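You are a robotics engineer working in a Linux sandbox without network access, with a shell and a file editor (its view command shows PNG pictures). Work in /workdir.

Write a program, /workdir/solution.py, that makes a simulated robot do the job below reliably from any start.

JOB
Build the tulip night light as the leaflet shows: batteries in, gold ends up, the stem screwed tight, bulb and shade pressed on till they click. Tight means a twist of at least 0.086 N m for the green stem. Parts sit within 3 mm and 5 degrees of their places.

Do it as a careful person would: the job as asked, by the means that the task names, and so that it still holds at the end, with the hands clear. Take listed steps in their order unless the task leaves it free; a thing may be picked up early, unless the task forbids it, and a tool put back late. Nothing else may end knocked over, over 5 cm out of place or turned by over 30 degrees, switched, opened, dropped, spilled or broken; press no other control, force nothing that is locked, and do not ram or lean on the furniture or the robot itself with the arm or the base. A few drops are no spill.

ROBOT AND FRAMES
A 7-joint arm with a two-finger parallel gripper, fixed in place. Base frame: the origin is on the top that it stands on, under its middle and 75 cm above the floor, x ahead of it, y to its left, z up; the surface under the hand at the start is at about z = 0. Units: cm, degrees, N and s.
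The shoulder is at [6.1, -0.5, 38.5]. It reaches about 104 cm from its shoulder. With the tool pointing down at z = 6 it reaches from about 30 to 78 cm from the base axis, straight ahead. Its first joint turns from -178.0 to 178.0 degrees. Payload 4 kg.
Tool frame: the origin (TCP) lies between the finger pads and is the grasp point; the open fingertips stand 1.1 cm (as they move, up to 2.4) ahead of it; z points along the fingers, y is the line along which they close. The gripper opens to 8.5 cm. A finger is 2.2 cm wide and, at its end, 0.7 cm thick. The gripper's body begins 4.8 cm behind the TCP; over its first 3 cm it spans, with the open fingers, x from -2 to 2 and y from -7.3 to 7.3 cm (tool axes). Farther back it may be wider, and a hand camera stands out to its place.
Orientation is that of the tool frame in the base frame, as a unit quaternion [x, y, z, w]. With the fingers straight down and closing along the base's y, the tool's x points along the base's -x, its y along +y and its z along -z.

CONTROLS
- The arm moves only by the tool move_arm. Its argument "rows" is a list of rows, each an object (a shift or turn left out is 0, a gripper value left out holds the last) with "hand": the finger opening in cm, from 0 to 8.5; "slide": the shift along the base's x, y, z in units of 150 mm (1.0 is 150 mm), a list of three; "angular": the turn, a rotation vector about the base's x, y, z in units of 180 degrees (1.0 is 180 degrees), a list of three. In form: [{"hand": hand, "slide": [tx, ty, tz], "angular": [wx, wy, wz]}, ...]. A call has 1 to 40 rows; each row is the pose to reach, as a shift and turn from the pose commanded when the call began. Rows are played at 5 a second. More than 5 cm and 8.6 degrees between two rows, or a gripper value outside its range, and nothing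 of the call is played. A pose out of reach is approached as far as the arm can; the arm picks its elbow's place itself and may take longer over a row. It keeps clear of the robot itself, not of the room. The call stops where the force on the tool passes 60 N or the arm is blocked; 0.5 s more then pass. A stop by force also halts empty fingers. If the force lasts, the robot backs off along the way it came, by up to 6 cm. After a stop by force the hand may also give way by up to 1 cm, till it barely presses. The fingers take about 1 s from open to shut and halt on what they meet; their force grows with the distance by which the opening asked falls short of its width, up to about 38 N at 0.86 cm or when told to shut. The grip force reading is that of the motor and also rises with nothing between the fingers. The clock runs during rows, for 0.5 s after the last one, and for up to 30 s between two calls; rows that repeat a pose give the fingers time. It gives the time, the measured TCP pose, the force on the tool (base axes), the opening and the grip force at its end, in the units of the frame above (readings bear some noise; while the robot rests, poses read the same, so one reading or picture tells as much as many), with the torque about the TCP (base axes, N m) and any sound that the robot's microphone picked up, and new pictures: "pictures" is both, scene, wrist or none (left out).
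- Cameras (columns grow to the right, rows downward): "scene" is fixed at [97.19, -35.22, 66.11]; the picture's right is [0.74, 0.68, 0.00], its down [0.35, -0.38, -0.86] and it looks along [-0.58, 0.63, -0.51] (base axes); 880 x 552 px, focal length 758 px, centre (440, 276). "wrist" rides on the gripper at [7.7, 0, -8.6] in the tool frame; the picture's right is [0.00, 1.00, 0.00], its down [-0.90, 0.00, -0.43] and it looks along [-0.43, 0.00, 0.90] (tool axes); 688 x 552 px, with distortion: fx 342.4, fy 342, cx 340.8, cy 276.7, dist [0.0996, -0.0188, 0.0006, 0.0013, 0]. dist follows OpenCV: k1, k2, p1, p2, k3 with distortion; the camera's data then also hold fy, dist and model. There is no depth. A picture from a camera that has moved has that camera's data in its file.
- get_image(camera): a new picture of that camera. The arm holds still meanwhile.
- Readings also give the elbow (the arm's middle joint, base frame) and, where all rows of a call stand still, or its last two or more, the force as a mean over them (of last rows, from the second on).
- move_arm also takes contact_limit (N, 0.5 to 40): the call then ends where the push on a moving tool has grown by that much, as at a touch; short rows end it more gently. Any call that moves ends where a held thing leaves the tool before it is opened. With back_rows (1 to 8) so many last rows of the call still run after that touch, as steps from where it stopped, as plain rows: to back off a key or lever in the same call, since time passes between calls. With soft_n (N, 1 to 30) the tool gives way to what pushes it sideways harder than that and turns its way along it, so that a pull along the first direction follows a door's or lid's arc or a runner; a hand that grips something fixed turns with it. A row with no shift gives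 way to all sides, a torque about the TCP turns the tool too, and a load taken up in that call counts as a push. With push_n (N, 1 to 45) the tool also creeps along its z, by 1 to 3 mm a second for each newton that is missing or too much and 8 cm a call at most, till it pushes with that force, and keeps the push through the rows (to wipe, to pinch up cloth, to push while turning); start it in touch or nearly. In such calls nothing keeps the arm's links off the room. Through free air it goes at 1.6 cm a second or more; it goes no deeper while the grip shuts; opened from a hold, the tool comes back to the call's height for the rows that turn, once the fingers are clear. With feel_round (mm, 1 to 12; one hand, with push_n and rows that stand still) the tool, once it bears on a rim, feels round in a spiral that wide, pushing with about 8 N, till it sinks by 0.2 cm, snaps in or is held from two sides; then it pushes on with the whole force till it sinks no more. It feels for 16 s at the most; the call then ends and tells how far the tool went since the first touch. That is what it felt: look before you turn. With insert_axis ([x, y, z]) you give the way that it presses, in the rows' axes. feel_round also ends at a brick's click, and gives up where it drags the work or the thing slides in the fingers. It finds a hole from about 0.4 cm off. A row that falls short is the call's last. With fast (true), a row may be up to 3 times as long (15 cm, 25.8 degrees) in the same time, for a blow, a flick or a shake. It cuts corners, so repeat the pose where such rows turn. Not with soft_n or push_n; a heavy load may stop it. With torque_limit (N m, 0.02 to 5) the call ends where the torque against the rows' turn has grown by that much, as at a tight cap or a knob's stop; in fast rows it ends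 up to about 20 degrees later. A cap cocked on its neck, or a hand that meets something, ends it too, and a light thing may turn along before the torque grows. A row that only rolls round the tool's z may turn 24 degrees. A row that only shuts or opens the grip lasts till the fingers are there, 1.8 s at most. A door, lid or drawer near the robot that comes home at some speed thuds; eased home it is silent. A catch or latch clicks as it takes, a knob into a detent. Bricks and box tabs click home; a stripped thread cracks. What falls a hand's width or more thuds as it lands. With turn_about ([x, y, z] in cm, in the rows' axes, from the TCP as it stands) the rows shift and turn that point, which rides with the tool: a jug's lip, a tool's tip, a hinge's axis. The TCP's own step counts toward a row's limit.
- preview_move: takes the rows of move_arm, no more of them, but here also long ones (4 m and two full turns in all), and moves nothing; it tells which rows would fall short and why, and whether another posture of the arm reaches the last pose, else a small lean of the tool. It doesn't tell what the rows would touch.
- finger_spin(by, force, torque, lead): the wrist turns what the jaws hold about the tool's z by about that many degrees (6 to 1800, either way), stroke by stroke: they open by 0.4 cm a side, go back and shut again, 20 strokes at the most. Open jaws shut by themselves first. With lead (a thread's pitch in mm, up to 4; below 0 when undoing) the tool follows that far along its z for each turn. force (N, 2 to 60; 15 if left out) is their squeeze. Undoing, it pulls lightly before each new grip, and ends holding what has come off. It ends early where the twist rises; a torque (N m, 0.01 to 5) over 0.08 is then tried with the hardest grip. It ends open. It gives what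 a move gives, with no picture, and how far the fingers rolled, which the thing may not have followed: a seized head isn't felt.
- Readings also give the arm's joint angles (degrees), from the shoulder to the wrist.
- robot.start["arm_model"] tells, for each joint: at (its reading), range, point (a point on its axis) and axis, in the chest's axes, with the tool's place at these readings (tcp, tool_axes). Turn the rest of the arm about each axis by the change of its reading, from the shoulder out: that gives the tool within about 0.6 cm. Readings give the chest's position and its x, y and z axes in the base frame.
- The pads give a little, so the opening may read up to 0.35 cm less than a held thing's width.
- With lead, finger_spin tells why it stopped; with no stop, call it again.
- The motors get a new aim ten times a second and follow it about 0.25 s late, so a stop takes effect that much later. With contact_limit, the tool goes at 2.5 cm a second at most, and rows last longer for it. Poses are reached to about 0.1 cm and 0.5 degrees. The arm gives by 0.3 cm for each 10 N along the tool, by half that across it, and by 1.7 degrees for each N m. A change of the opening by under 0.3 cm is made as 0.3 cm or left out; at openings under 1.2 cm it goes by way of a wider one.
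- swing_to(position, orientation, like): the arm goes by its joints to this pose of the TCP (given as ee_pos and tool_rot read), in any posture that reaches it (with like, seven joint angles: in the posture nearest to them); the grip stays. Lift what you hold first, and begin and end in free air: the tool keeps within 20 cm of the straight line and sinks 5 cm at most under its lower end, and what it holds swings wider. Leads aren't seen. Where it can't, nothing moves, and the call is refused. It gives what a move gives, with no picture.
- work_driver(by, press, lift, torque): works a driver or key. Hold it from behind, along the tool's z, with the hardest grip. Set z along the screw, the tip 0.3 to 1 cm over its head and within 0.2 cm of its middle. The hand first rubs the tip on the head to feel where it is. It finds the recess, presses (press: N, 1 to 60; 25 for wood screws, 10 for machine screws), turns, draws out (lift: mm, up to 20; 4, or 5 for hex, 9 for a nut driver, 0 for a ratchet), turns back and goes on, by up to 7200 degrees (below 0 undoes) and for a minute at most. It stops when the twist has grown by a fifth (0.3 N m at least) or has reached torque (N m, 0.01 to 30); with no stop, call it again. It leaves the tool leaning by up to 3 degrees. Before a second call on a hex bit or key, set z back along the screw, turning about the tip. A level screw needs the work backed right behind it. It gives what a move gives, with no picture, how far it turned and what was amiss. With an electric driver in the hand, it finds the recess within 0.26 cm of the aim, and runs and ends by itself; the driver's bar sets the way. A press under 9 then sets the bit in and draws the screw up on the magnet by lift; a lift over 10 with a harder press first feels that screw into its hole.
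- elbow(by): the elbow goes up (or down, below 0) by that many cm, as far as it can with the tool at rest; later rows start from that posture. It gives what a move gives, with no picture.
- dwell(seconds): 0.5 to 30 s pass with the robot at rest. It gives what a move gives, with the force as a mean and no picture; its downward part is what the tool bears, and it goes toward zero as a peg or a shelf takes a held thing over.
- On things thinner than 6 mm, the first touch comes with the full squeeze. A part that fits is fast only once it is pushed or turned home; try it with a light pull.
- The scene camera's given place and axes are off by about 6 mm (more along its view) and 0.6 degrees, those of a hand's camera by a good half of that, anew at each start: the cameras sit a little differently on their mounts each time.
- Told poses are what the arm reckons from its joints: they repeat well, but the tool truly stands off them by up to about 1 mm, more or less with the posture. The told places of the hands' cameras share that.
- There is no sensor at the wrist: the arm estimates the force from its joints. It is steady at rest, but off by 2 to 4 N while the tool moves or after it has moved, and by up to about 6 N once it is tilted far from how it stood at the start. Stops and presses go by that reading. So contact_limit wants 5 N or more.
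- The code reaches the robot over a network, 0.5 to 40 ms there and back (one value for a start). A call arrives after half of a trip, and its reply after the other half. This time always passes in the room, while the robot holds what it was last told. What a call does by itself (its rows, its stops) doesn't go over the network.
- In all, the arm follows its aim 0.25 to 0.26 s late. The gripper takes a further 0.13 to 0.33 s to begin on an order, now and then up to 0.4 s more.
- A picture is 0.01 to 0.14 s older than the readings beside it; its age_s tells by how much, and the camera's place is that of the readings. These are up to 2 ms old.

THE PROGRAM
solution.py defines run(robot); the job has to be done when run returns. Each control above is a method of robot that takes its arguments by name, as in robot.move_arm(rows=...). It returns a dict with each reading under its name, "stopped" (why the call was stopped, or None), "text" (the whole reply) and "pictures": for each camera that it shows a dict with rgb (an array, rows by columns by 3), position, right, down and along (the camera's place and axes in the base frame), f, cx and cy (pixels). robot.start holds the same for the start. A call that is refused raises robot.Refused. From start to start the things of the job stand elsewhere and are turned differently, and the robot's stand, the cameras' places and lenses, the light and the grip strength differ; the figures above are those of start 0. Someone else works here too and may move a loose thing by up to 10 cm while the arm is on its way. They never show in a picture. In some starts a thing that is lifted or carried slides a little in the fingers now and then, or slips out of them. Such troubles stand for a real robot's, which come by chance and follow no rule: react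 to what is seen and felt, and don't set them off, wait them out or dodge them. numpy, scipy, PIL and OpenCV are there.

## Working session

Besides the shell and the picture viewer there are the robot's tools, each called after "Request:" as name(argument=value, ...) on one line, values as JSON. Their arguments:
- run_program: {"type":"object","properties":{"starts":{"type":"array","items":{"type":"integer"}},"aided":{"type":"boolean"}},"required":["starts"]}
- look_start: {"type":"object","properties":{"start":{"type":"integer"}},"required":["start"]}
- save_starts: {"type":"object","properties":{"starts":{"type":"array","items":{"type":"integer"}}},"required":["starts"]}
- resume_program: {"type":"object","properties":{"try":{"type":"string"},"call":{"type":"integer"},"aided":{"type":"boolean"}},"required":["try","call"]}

Start 0 reads:
time: 0.0
ee_pos: [53.02, -12.14, 31.15]
tool_rot: [0.0, 1.0, -0.001, 0.0]
contact_force: [0.0, 0.0, 0.0]
moment: [0.0, 0.0, 0.0]
gripper_width: 8.51
gripper_force: 0.0
joint angles: [16.1, 34.7, 50.6, 88.0, -27.8, 70.6, -141.1]
elbow: [29.61, 5.97, 72.8]
chest position: [-0.01, 0.01, 38.48]
chest axes: [[1.0, 0.0, 0.0], [0.0, 1.0, 0.0], [0.0, 0.0, 1.0]]
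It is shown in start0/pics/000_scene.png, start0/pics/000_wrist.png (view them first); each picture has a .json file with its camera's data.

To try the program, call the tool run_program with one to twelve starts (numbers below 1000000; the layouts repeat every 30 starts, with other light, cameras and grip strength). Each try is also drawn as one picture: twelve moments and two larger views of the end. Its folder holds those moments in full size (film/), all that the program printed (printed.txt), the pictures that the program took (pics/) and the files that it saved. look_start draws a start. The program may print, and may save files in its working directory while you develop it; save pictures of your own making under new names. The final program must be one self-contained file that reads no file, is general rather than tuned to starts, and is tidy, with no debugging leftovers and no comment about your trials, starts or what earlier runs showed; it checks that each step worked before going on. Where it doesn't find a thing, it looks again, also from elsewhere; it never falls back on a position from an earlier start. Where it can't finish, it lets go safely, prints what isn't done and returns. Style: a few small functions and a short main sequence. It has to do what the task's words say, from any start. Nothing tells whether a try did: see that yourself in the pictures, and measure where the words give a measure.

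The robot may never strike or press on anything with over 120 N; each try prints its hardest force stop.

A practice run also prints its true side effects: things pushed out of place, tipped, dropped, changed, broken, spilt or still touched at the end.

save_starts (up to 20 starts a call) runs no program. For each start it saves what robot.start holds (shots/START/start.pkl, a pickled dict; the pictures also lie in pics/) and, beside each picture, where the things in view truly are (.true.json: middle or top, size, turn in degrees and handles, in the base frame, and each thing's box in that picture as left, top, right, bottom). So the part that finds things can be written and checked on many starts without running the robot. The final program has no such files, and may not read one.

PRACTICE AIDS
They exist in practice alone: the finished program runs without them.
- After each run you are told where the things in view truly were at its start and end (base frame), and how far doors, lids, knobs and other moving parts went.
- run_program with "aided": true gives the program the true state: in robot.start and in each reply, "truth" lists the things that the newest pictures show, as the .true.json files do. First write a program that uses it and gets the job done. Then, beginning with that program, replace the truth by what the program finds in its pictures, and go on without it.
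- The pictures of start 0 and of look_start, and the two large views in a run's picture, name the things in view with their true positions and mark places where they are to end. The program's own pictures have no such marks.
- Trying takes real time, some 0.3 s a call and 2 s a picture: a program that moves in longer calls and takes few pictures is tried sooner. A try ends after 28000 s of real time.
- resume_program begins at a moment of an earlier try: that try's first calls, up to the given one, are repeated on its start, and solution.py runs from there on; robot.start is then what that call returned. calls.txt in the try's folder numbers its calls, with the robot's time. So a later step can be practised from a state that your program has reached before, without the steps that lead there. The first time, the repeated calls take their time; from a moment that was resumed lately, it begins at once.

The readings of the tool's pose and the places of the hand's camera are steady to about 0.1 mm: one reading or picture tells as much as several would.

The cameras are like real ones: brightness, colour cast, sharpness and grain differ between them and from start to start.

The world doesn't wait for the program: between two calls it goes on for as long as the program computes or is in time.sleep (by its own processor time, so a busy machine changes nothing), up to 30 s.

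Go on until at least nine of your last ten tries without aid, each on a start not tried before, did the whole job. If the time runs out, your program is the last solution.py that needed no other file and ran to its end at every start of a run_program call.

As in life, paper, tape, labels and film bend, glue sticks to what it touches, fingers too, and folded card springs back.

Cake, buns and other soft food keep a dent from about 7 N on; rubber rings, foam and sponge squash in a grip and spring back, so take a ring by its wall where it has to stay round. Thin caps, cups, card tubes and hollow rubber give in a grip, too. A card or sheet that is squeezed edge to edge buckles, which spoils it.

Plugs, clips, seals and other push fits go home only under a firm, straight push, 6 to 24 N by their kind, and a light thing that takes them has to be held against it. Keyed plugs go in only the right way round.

```bash
cd /workdir && ls -laR . | head -50 && cat start0/pics/*.json
```

```text
.:
total 16
drwxr-xr-x  4 agent agent 4096 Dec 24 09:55 .
drwxr-xr-x 22 root  root  4096 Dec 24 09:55 ..
drwxr-xr-x  2 agent agent 4096 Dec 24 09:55 pics
drwxr-xr-x  3 agent agent 4096 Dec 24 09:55 start0

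./pics:
total 8
drwxr-xr-x 2 agent agent 4096 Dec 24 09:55 .
drwxr-xr-x 4 agent agent 4096 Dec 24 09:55 ..

./start0:
total 12
drwxr-xr-x 3 agent agent 4096 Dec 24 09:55 .
drwxr-xr-x 4 agent agent 4096 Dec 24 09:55 ..
drwxr-xr-x 2 agent agent 4096 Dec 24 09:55 pics

./start0/pics:
total 1080
drwxr-xr-x 2 agent agent   4096 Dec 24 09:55 .
drwxr-xr-x 3 agent agent   4096 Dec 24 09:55 ..
-rw-r--r-- 1 agent agent    195 Jan  1  1970 000_scene.json
-rw-r--r-- 1 agent agent 671973 Jan  1  1970 000_scene.png
-rw-r--r-- 1 agent agent    266 Jan  1  1970 000_wrist.json
-rw-r--r-- 1 agent agent 412834 Jan  1  1970 000_wrist.png
{"position": [97.19, -35.22, 66.11], "right": [0.7367, 0.6763, 0.0], "down": [0.3472, -0.3782, -0.8581], "along": [-0.5803, 0.6321, -0.5135], "f": 758.3, "cx": 440.0, "cy": 276.0, "age_s": 0.123}{"position": [45.3, -12.07, 39.68], "right": [0.0007, 1.0, 0.0003], "down": [0.902, -0.0008, 0.4316], "along": [0.4316, -0.0, -0.902], "f": 342.4, "cx": 340.8, "cy": 276.7, "fy": 342.0, "dist": [0.0996, -0.0188, 0.0006, 0.0013, 0], "model": "radial", "age_s": 0.131}
```

View /workdir/start0/pics/000_scene.png

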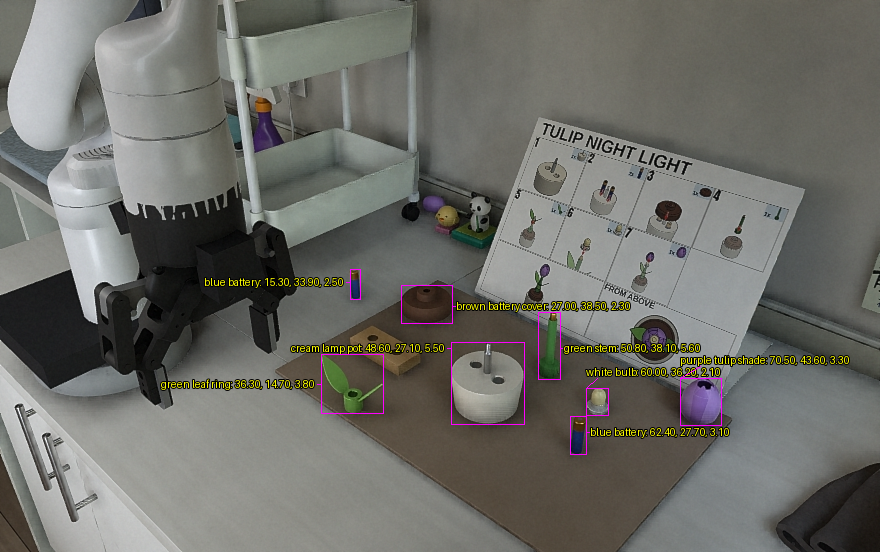

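View /workdir/start0/pics/000_wrist.png

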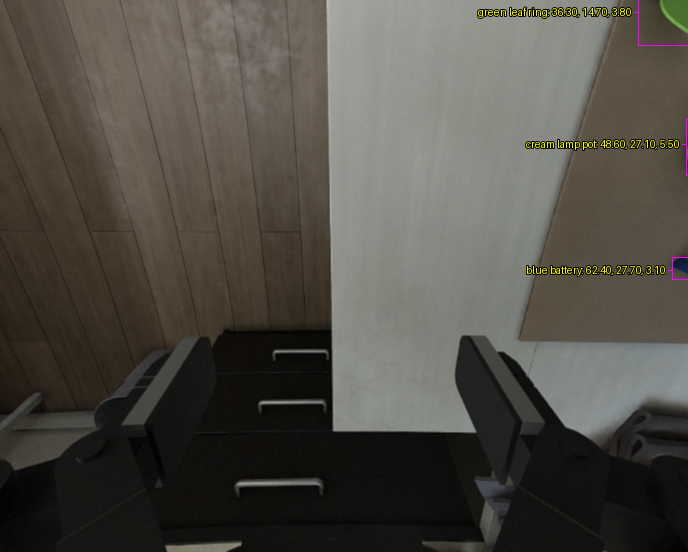

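Request:
save_starts(starts=[0,1,2,3,4,5,6,7,8,9,10,11,12,13,14,15,16,17,18,19])

```text
shots/0: start.pkl, pics/000_scene.true.json, pics/000_wrist.true.json
shots/1: start.pkl, pics/000_scene.true.json, pics/000_wrist.true.json
shots/2: start.pkl, pics/000_scene.true.json, pics/000_wrist.true.json
shots/3: start.pkl, pics/000_scene.true.json, pics/000_wrist.true.json
shots/4: start.pkl, pics/000_scene.true.json, pics/000_wrist.true.json
shots/5: start.pkl, pics/000_scene.true.json, pics/000_wrist.true.json
shots/6: start.pkl, pics/000_scene.true.json, pics/000_wrist.true.json
shots/7: start.pkl, pics/000_scene.true.json, pics/000_wrist.true.json
shots/8: start.pkl, pics/000_scene.true.json, pics/000_wrist.true.json
shots/9: start.pkl, pics/000_scene.true.json, pics/000_wrist.true.json
shots/10: start.pkl, pics/000_scene.true.json, pics/000_wrist.true.json
shots/11: start.pkl, pics/000_scene.true.json, pics/000_wrist.true.json
shots/12: start.pkl, pics/000_scene.true.json, pics/000_wrist.true.json
shots/13: start.pkl, pics/000_scene.true.json, pics/000_wrist.true.json
shots/14: start.pkl, pics/000_scene.true.json, pics/000_wrist.true.json
shots/15: start.pkl, pics/000_scene.true.json, pics/000_wrist.true.json
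shots/16: start.pkl, pics/000_scene.true.json, pics/000_wrist.true.json
shots/17: start.pkl, pics/000_scene.true.json, pics/000_wrist.true.json
shots/18: start.pkl, pics/000_scene.true.json, pics/000_wrist.true.json
shots/19: start.pkl, pics/000_scene.true.json, pics/000_wrist.true.json
```

```bash
cd /workdir && python3 -c "
from PIL import Image
im=Image.open('start0/pics/000_scene.png'); im.crop((460,100,820,400)).resize((1440,1200),Image.LANCZOS).save('/tmp/a.png')"; nproc; free -g; python3 -c "import cv2,scipy,numpy;print(cv2.__version__,scipy.__version__,numpy.__version__)"; pip list 2>/dev/null
```

```text
2
               total        used        free      shared  buff/cache   available
Mem:               3           0           3           0           0           3
Swap:              0           0           0
4.12.0 1.16.1 2.3.5
```

View /tmp/a.png

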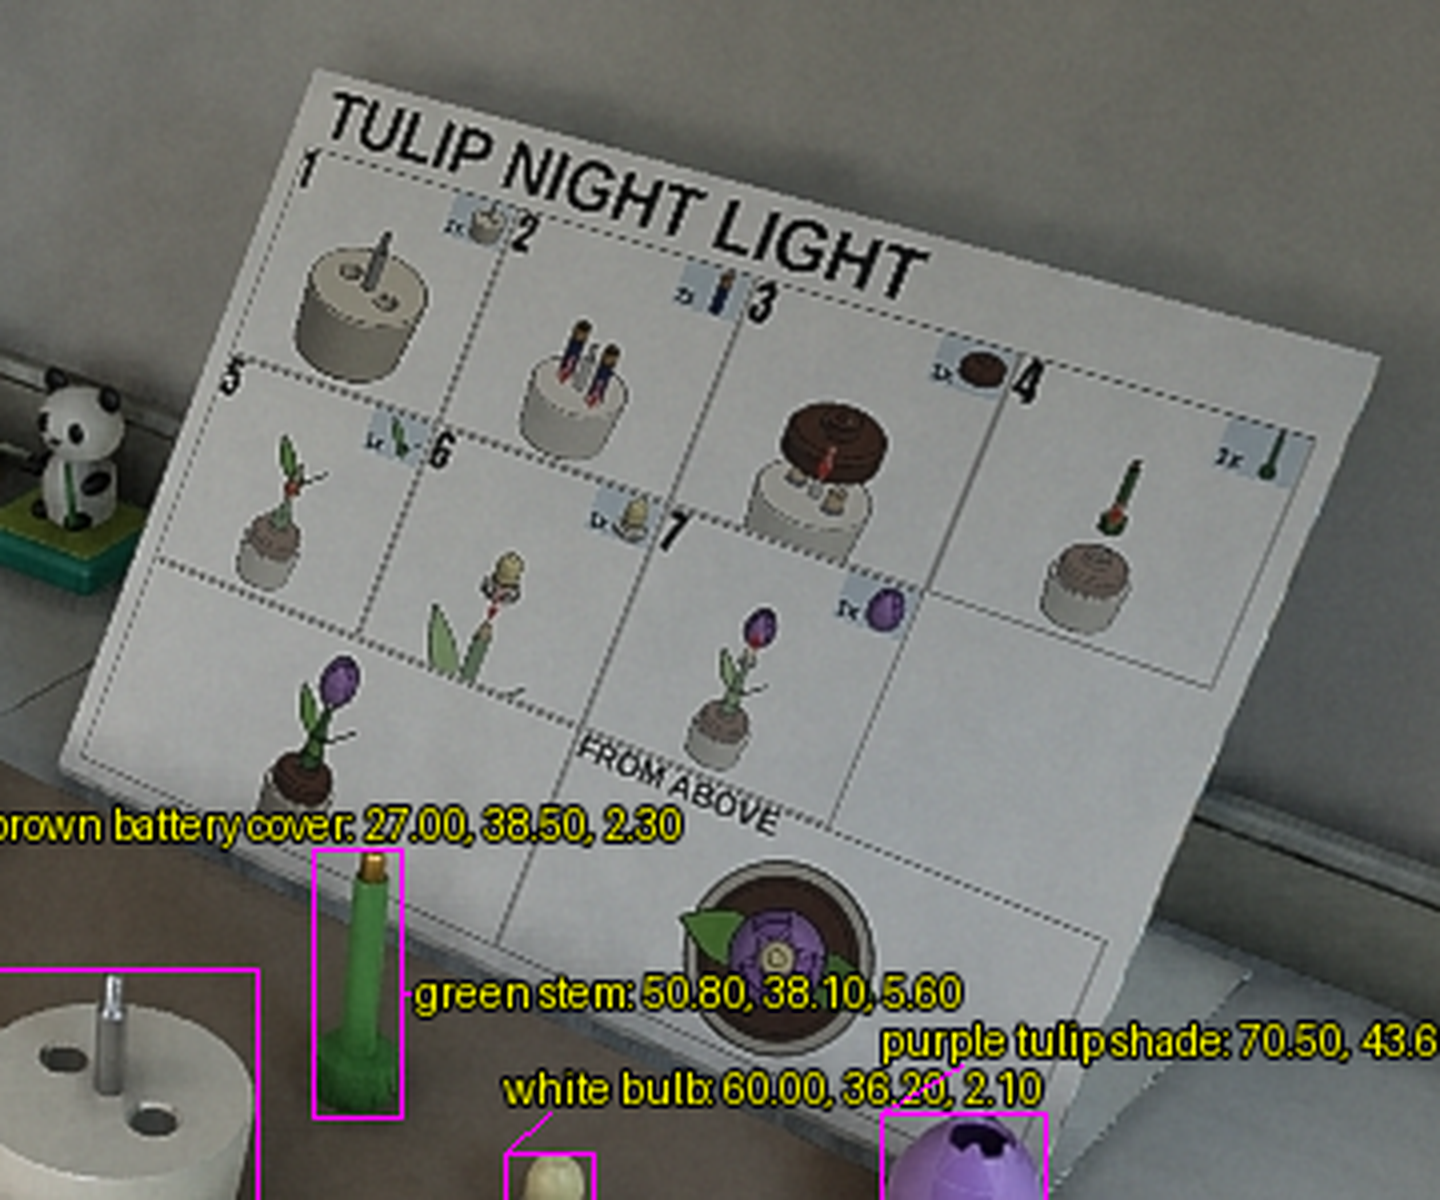

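```bash
cd /workdir && cat shots/0/pics/000_scene.true.json; echo; ls shots/0 shots/0/pics; python3 -c "
import pickle
d=pickle.load(open('shots/0/start.pkl','rb'))
for k,v in d.items():
    if k=='pictures':
        for c,p in v.items(): print(c,{a:(b if a!='rgb' else b.shape) for a,b in p.items()})
    else: print(k,':',v)
"
python3 -c "
from PIL import Image
for g in range(5):
    W=Image.new('RGB',(1760,1104))
    for i in range(4):
        W.paste(Image.open(f'/workdir/shots/{g*4+i}/pics/000_scene.png'),((i%2)*880,(i//2)*552))
    W.save(f'/tmp/g{g}.png')
"
```

```text
{"time_s": 0.0, "things": [{"name": "cream lamp pot", "centre": [48.6, 27.1, 5.5], "size": [8.9, 9.3, 9.7], "yaw": 172.0, "tilt": 0, "foot_top_z": [0.6, 10.3], "box": [451, 342, 524, 424]}, {"name": "blue battery", "centre": [15.3, 33.9, 2.5], "size": [1.4, 1.4, 5.0], "yaw": -42.0, "tilt": 0, "foot_top_z": [0.0, 5.0], "box": [350, 269, 360, 299]}, {"name": "blue battery", "centre": [62.4, 27.7, 3.1], "size": [1.4, 1.4, 5.0], "yaw": -103.0, "tilt": 0, "foot_top_z": [0.6, 5.6], "box": [570, 416, 586, 454]}, {"name": "brown battery cover", "centre": [27.0, 38.5, 2.3], "size": [8.0, 8.0, 3.4], "yaw": -27.0, "tilt": 0, "foot_top_z": [0.6, 4.0], "box": [401, 285, 452, 323]}, {"name": "green leaf ring", "centre": [36.3, 14.7, 3.8], "size": [10.6, 2.6, 6.4], "yaw": 6.0, "tilt": 0, "foot_top_z": [0.6, 7.0], "box": [321, 354, 383, 413]}, {"name": "green stem", "centre": [50.8, 38.1, 5.6], "size": [2.8, 2.8, 10.0], "yaw": 37.0, "tilt": 0, "foot_top_z": [0.6, 10.6], "box": [538, 312, 560, 379]}, {"name": "white bulb", "centre": [60.0, 36.2, 2.1], "size": [2.8, 2.8, 3.0], "yaw": 171.0, "tilt": 0, "foot_top_z": [0.6, 3.6], "box": [586, 388, 608, 415]}, {"name": "purple tulip shade", "centre": [70.5, 43.6, 3.3], "size":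 [4.7, 4.5, 5.3], "yaw": -76.0, "tilt": 0, "foot_top_z": [0.6, 5.9], "box": [680, 378, 721, 425]}]}
shots/0:
pics
start.pkl

shots/0/pics:
000_scene.json
000_scene.png
000_scene.true.json
000_wrist.json
000_wrist.png
000_wrist.true.json
stopped : None
text : time: 0.0
ee_pos: [53.02, -12.14, 31.15]
tool_rot: [0.0, 1.0, -0.001, 0.0]
contact_force: [0.0, 0.0, 0.0]
moment: [0.0, 0.0, 0.0]
gripper_width: 8.51
gripper_force: 0.0
joint angles: [16.1, 34.7, 50.6, 88.0, -27.8, 70.6, -141.1]
elbow: [29.61, 5.97, 72.8]
chest position: [-0.01, 0.01, 38.48]
chest axes: [[1.0, 0.0, 0.0], [0.0, 1.0, 0.0], [0.0, 0.0, 1.0]]
time : 0.0
ee_pos : [53.02, -12.14, 31.15]
tool_rot : [0.0, 1.0, -0.001, 0.0]
contact_force : [0.0, 0.0, 0.0]
moment : [0.0, 0.0, 0.0]
gripper_width : 8.51
gripper_force : 0.0
joint angles : [16.1, 34.7, 50.6, 88.0, -27.8, 70.6, -141.1]
elbow : [29.61, 5.97, 72.8]
chest position : [-0.01, 0.01, 38.48]
chest axes : [[1.0, 0.0, 0.0], [0.0, 1.0, 0.0], [0.0, 0.0, 1.0]]
scene {'position': array([ 97.19, -35.22,  66.11]), 'right': array([0.7367, 0.6763, 0.    ]), 'down': array([ 0.3472, -0.3782, -0.8581]), 'along': array([-0.5803,  0.6321, -0.5135]), 'f': 758.3, 'cx': 440.0, 'cy': 276.0, 'age_s': 0.123, 'rgb': (552, 880, 3)}
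wrist {'position': array([ 45.3 , -12.07,  39.68]), 'right': array([7.e-04, 1.e+00, 3.e-04]), 'down': array([ 9.020e-01, -8.000e-04,  4.316e-01]), 'along': array([ 0.4316, -0.    , -0.902 ]), 'f': 342.4, 'cx': 340.8, 'cy': 276.7, 'fy': 342.0, 'dist': array([ 0.0996, -0.0188,  0.0006,  0.0013,  0.    ]), 'model': 'radial', 'age_s': 0.131, 'rgb': (552, 688, 3)}
arm_model : {'at': [16.06, 34.68, 50.64, 87.96, -27.78, 70.58, -141.08], 'range': [[-175.0, 175.0], [-126.0, 126.0], [-175.0, 175.0], [2.0, 145.0], [-175.0, 175.0], [-117.0, 117.0], [-175.0, 175.0]], 'point': [[6.0, 0.0, -12.83], [6.15, -0.52, 0.0], [17.83, 2.18, 17.3], [29.61, 5.99, 34.32], [45.19, -5.86, 27.14], [52.97, -12.13, 23.63], [53.0, -12.13, 6.88]], 'axis': [[0.0, 0.0, 1.0], [-0.2766, 0.961, 0.0], [-0.5468, -0.1574, -0.8223], [0.4356, 0.7853, -0.4399], [-0.734, 0.5928, 0.3313], [0.6282, 0.778, -0.0002], [-0.0008, 0.0009, 1.0]], 'slides': [False, False, False, False, False, False, False], 'tcp': [53.01, -12.14, -7.32], 'tool_axes': [[-1.0, 0.0001, -0.0008], [0.0001, 1.0, -0.0009], [0.0008, -0.0009, -1.0]]}
```

View /tmp/g0.png

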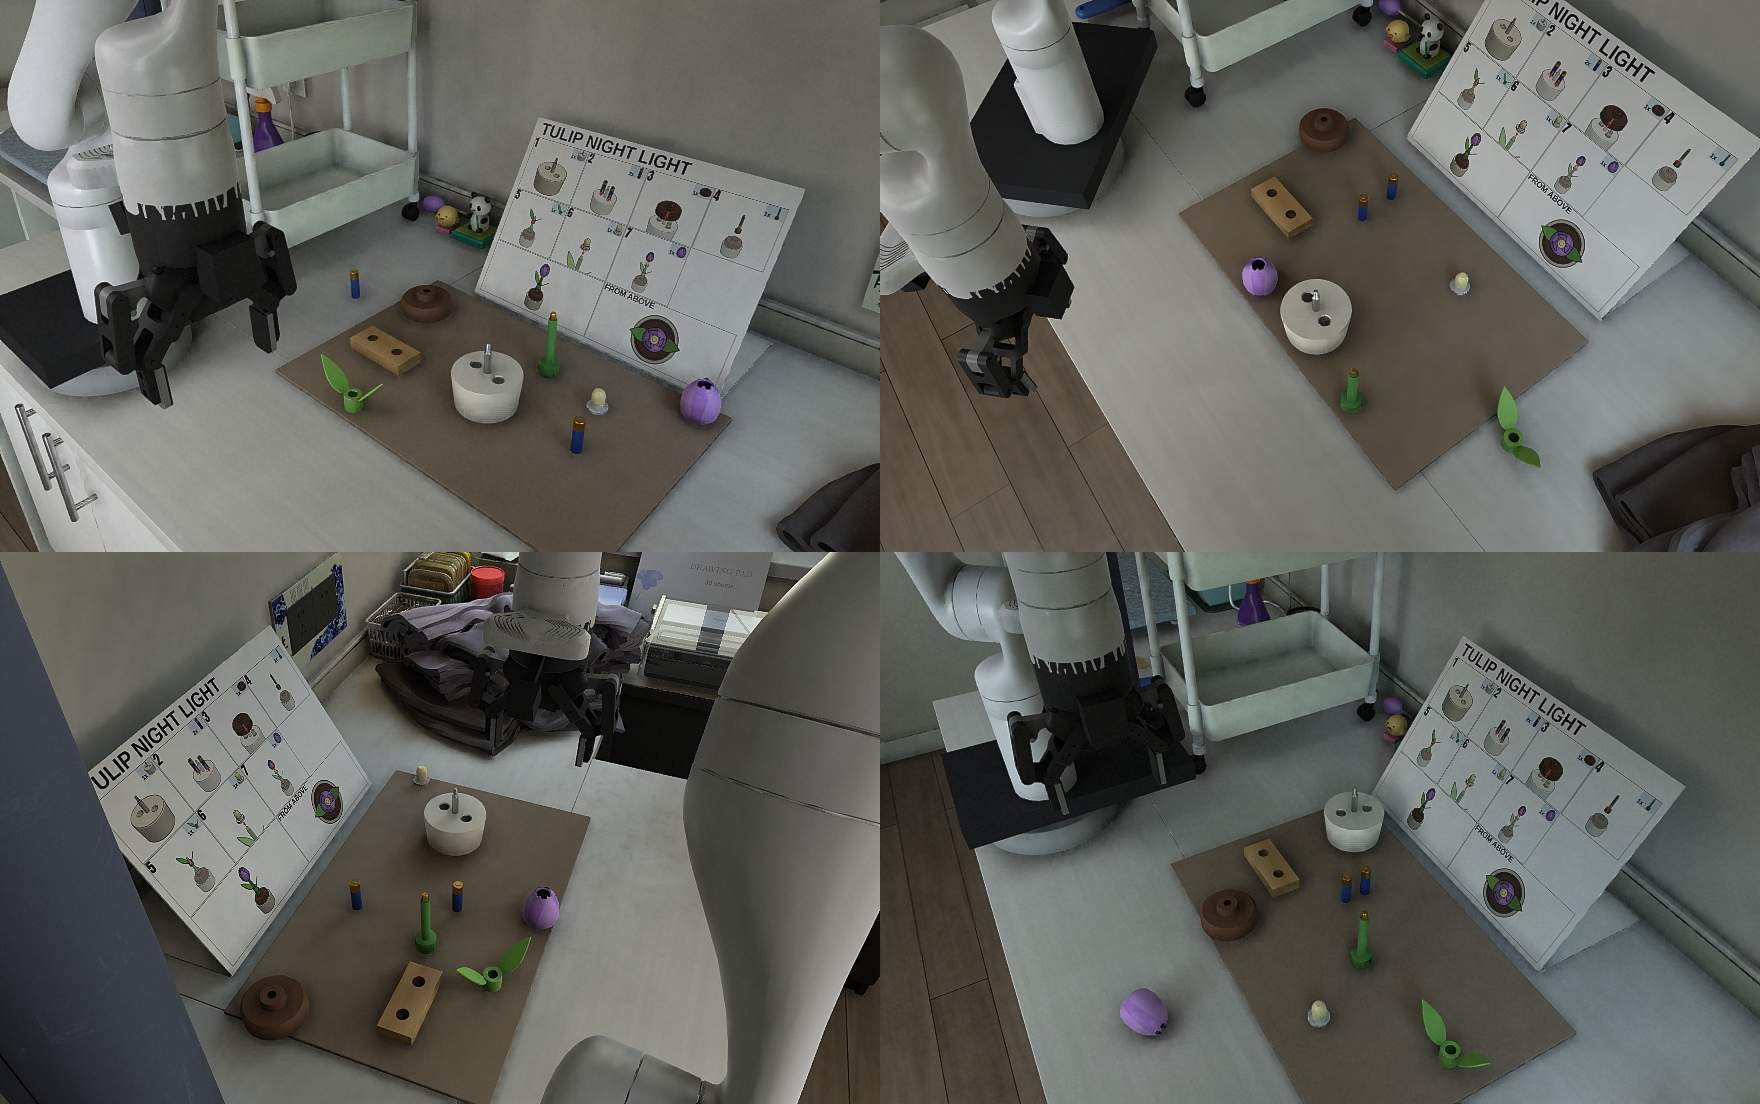

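View /tmp/g1.png

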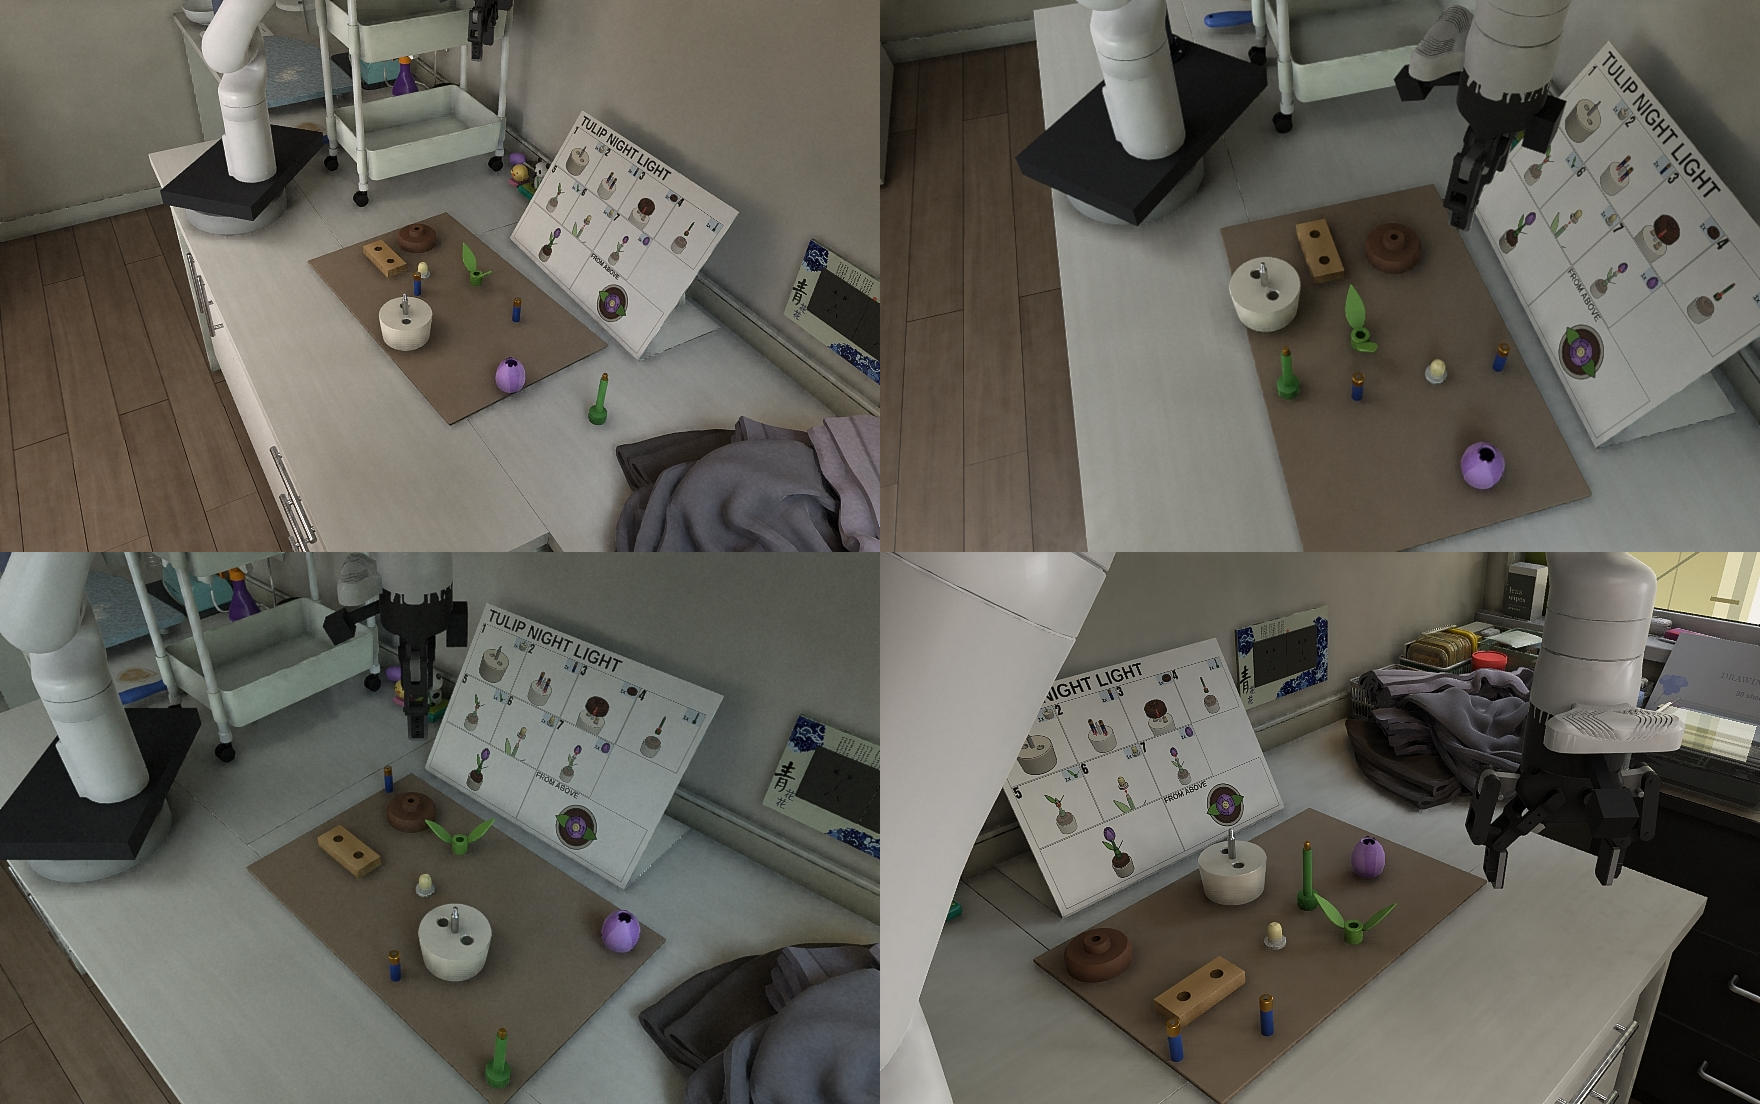

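Request:
save_starts(starts=[20,21,22,23,24,25,26,27,28,29])

```text
shots/20: start.pkl, pics/000_scene.true.json, pics/000_wrist.true.json
shots/21: start.pkl, pics/000_scene.true.json, pics/000_wrist.true.json
shots/22: start.pkl, pics/000_scene.true.json, pics/000_wrist.true.json
shots/23: start.pkl, pics/000_scene.true.json, pics/000_wrist.true.json
shots/24: start.pkl, pics/000_scene.true.json, pics/000_wrist.true.json
shots/25: start.pkl, pics/000_scene.true.json, pics/000_wrist.true.json
shots/26: start.pkl, pics/000_scene.true.json, pics/000_wrist.true.json
shots/27: start.pkl, pics/000_scene.true.json, pics/000_wrist.true.json
shots/28: start.pkl, pics/000_scene.true.json, pics/000_wrist.true.json
shots/29: start.pkl, pics/000_scene.true.json, pics/000_wrist.true.json
```

```bash
cd /workdir && python3 -c "
import json,pickle
for s in range(30):
    t=json.load(open(f'shots/{s}/pics/000_scene.true.json'))['things']
    d=pickle.load(open(f'shots/{s}/start.pkl','rb'))
    print(s,d['ee_pos'],d['tool_rot'],d['chest position'],len(t))
    print('    ',' | '.join('%s %.0f,%.0f,%.1f'%(x['name'].split()[-1][:4],x['centre'][0],x['centre'][1],x['foot_top_z'][0])+(' TILT%d'%x['tilt'] if x['tilt'] else '') for x in t))
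print()
import collections
S=collections.defaultdict(set)
for s in range(30):
    for x in json.load(open(f'shots/{s}/pics/000_scene.true.json'))['things']: S[x['name']].add(tuple(x['size']))
print(S)
"
python3 -c "
from PIL import Image
for g in range(4):
    W=Image.new('RGB',(1980,828))
    for i in range(6):
        s=8+g*6+i
        if s<30: W.paste(Image.open(f'/workdir/shots/{s}/pics/000_scene.png').resize((660,414),Image.LANCZOS),((i%3)*660,(i//3)*414))
    W.save(f'/tmp/g{g}.png')
"
```

```text
0 [53.02, -12.14, 31.15] [0.0, 1.0, -0.001, 0.0] [-0.01, 0.01, 38.48] 8
     pot 49,27,0.6 | batt 15,34,0.0 | batt 62,28,0.6 | cove 27,38,0.6 | ring 36,15,0.6 | stem 51,38,0.6 | bulb 60,36,0.6 | shad 70,44,0.6
1 [23.5, -43.05, 27.55] [0.001, 1.0, -0.001, 0.0] [-0.0, -0.01, 38.47] 8
     pot 46,-23,0.6 | batt 54,1,0.6 | batt 50,-4,0.6 | cove 42,12,0.6 | ring 73,-35,0.0 | stem 53,-33,0.6 | bulb 65,-14,0.6 | shad 38,-18,0.6
2 [47.65, 15.96, 32.01] [0.0, 1.0, 0.0, 0.0] [0.01, 0.0, 38.5] 10
     pot 63,30,0.6 | batt 50,25,0.6 | batt 45,38,0.6 | cove 26,40,0.6 | ring 39,16,0.6 | stem 42,27,0.6 | bulb 74,40,0.6 | shad 52,14,0.6 | mat 50,29,0.0 | stan 33,25,0.6
3 [45.23, 3.13, 35.98] [0.001, 1.0, 0.0, 0.001] [0.01, 0.01, 38.49] 10
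     pot 30,41,0.6 | batt 41,32,0.6 | batt 41,36,0.6 | cove 37,16,0.6 | ring 69,30,0.6 | stem 52,29,0.6 | bulb 57,19,0.6 | shad 47,0,-0.9 TILT109 | stan 31,26,0.6 | mat 48,30,0.0
4 [50.08, 21.01, 35.31] [-0.002, 1.0, 0.0, 0.0] [-0.01, 0.02, 38.47] 16Traceback (most recent call last):
  File "<string>", line 7, in <module>
    print('    ',' | '.join('%s %.0f,%.0f,%.1f'%(x['name'].split()[-1][:4],x['centre'][0],x['centre'][1],x['foot_top_z'][0])+(' TILT%d'%x['tilt'] if x['tilt'] else '') for x in t))
                 ~~~~~~~~~~^^^^^^^^^^^^^^^^^^^^^^^^^^^^^^^^^^^^^^^^^^^^^^^^^^^^^^^^^^^^^^^^^^^^^^^^^^^^^^^^^^^^^^^^^^^^^^^^^^^^^^^^^^^^^^^^^^^^^^^^^^^^^^^^^^^^^^^^^^^^^^^^^^^^^^^^
  File "<string>", line 7, in <genexpr>
    print('    ',' | '.join('%s %.0f,%.0f,%.1f'%(x['name'].split()[-1][:4],x['centre'][0],x['centre'][1],x['foot_top_z'][0])+(' TILT%d'%x['tilt'] if x['tilt'] else '') for x in t))
                                                                                                         ~^^^^^^^^^^^^^^
KeyError: 'foot_top_z'
```

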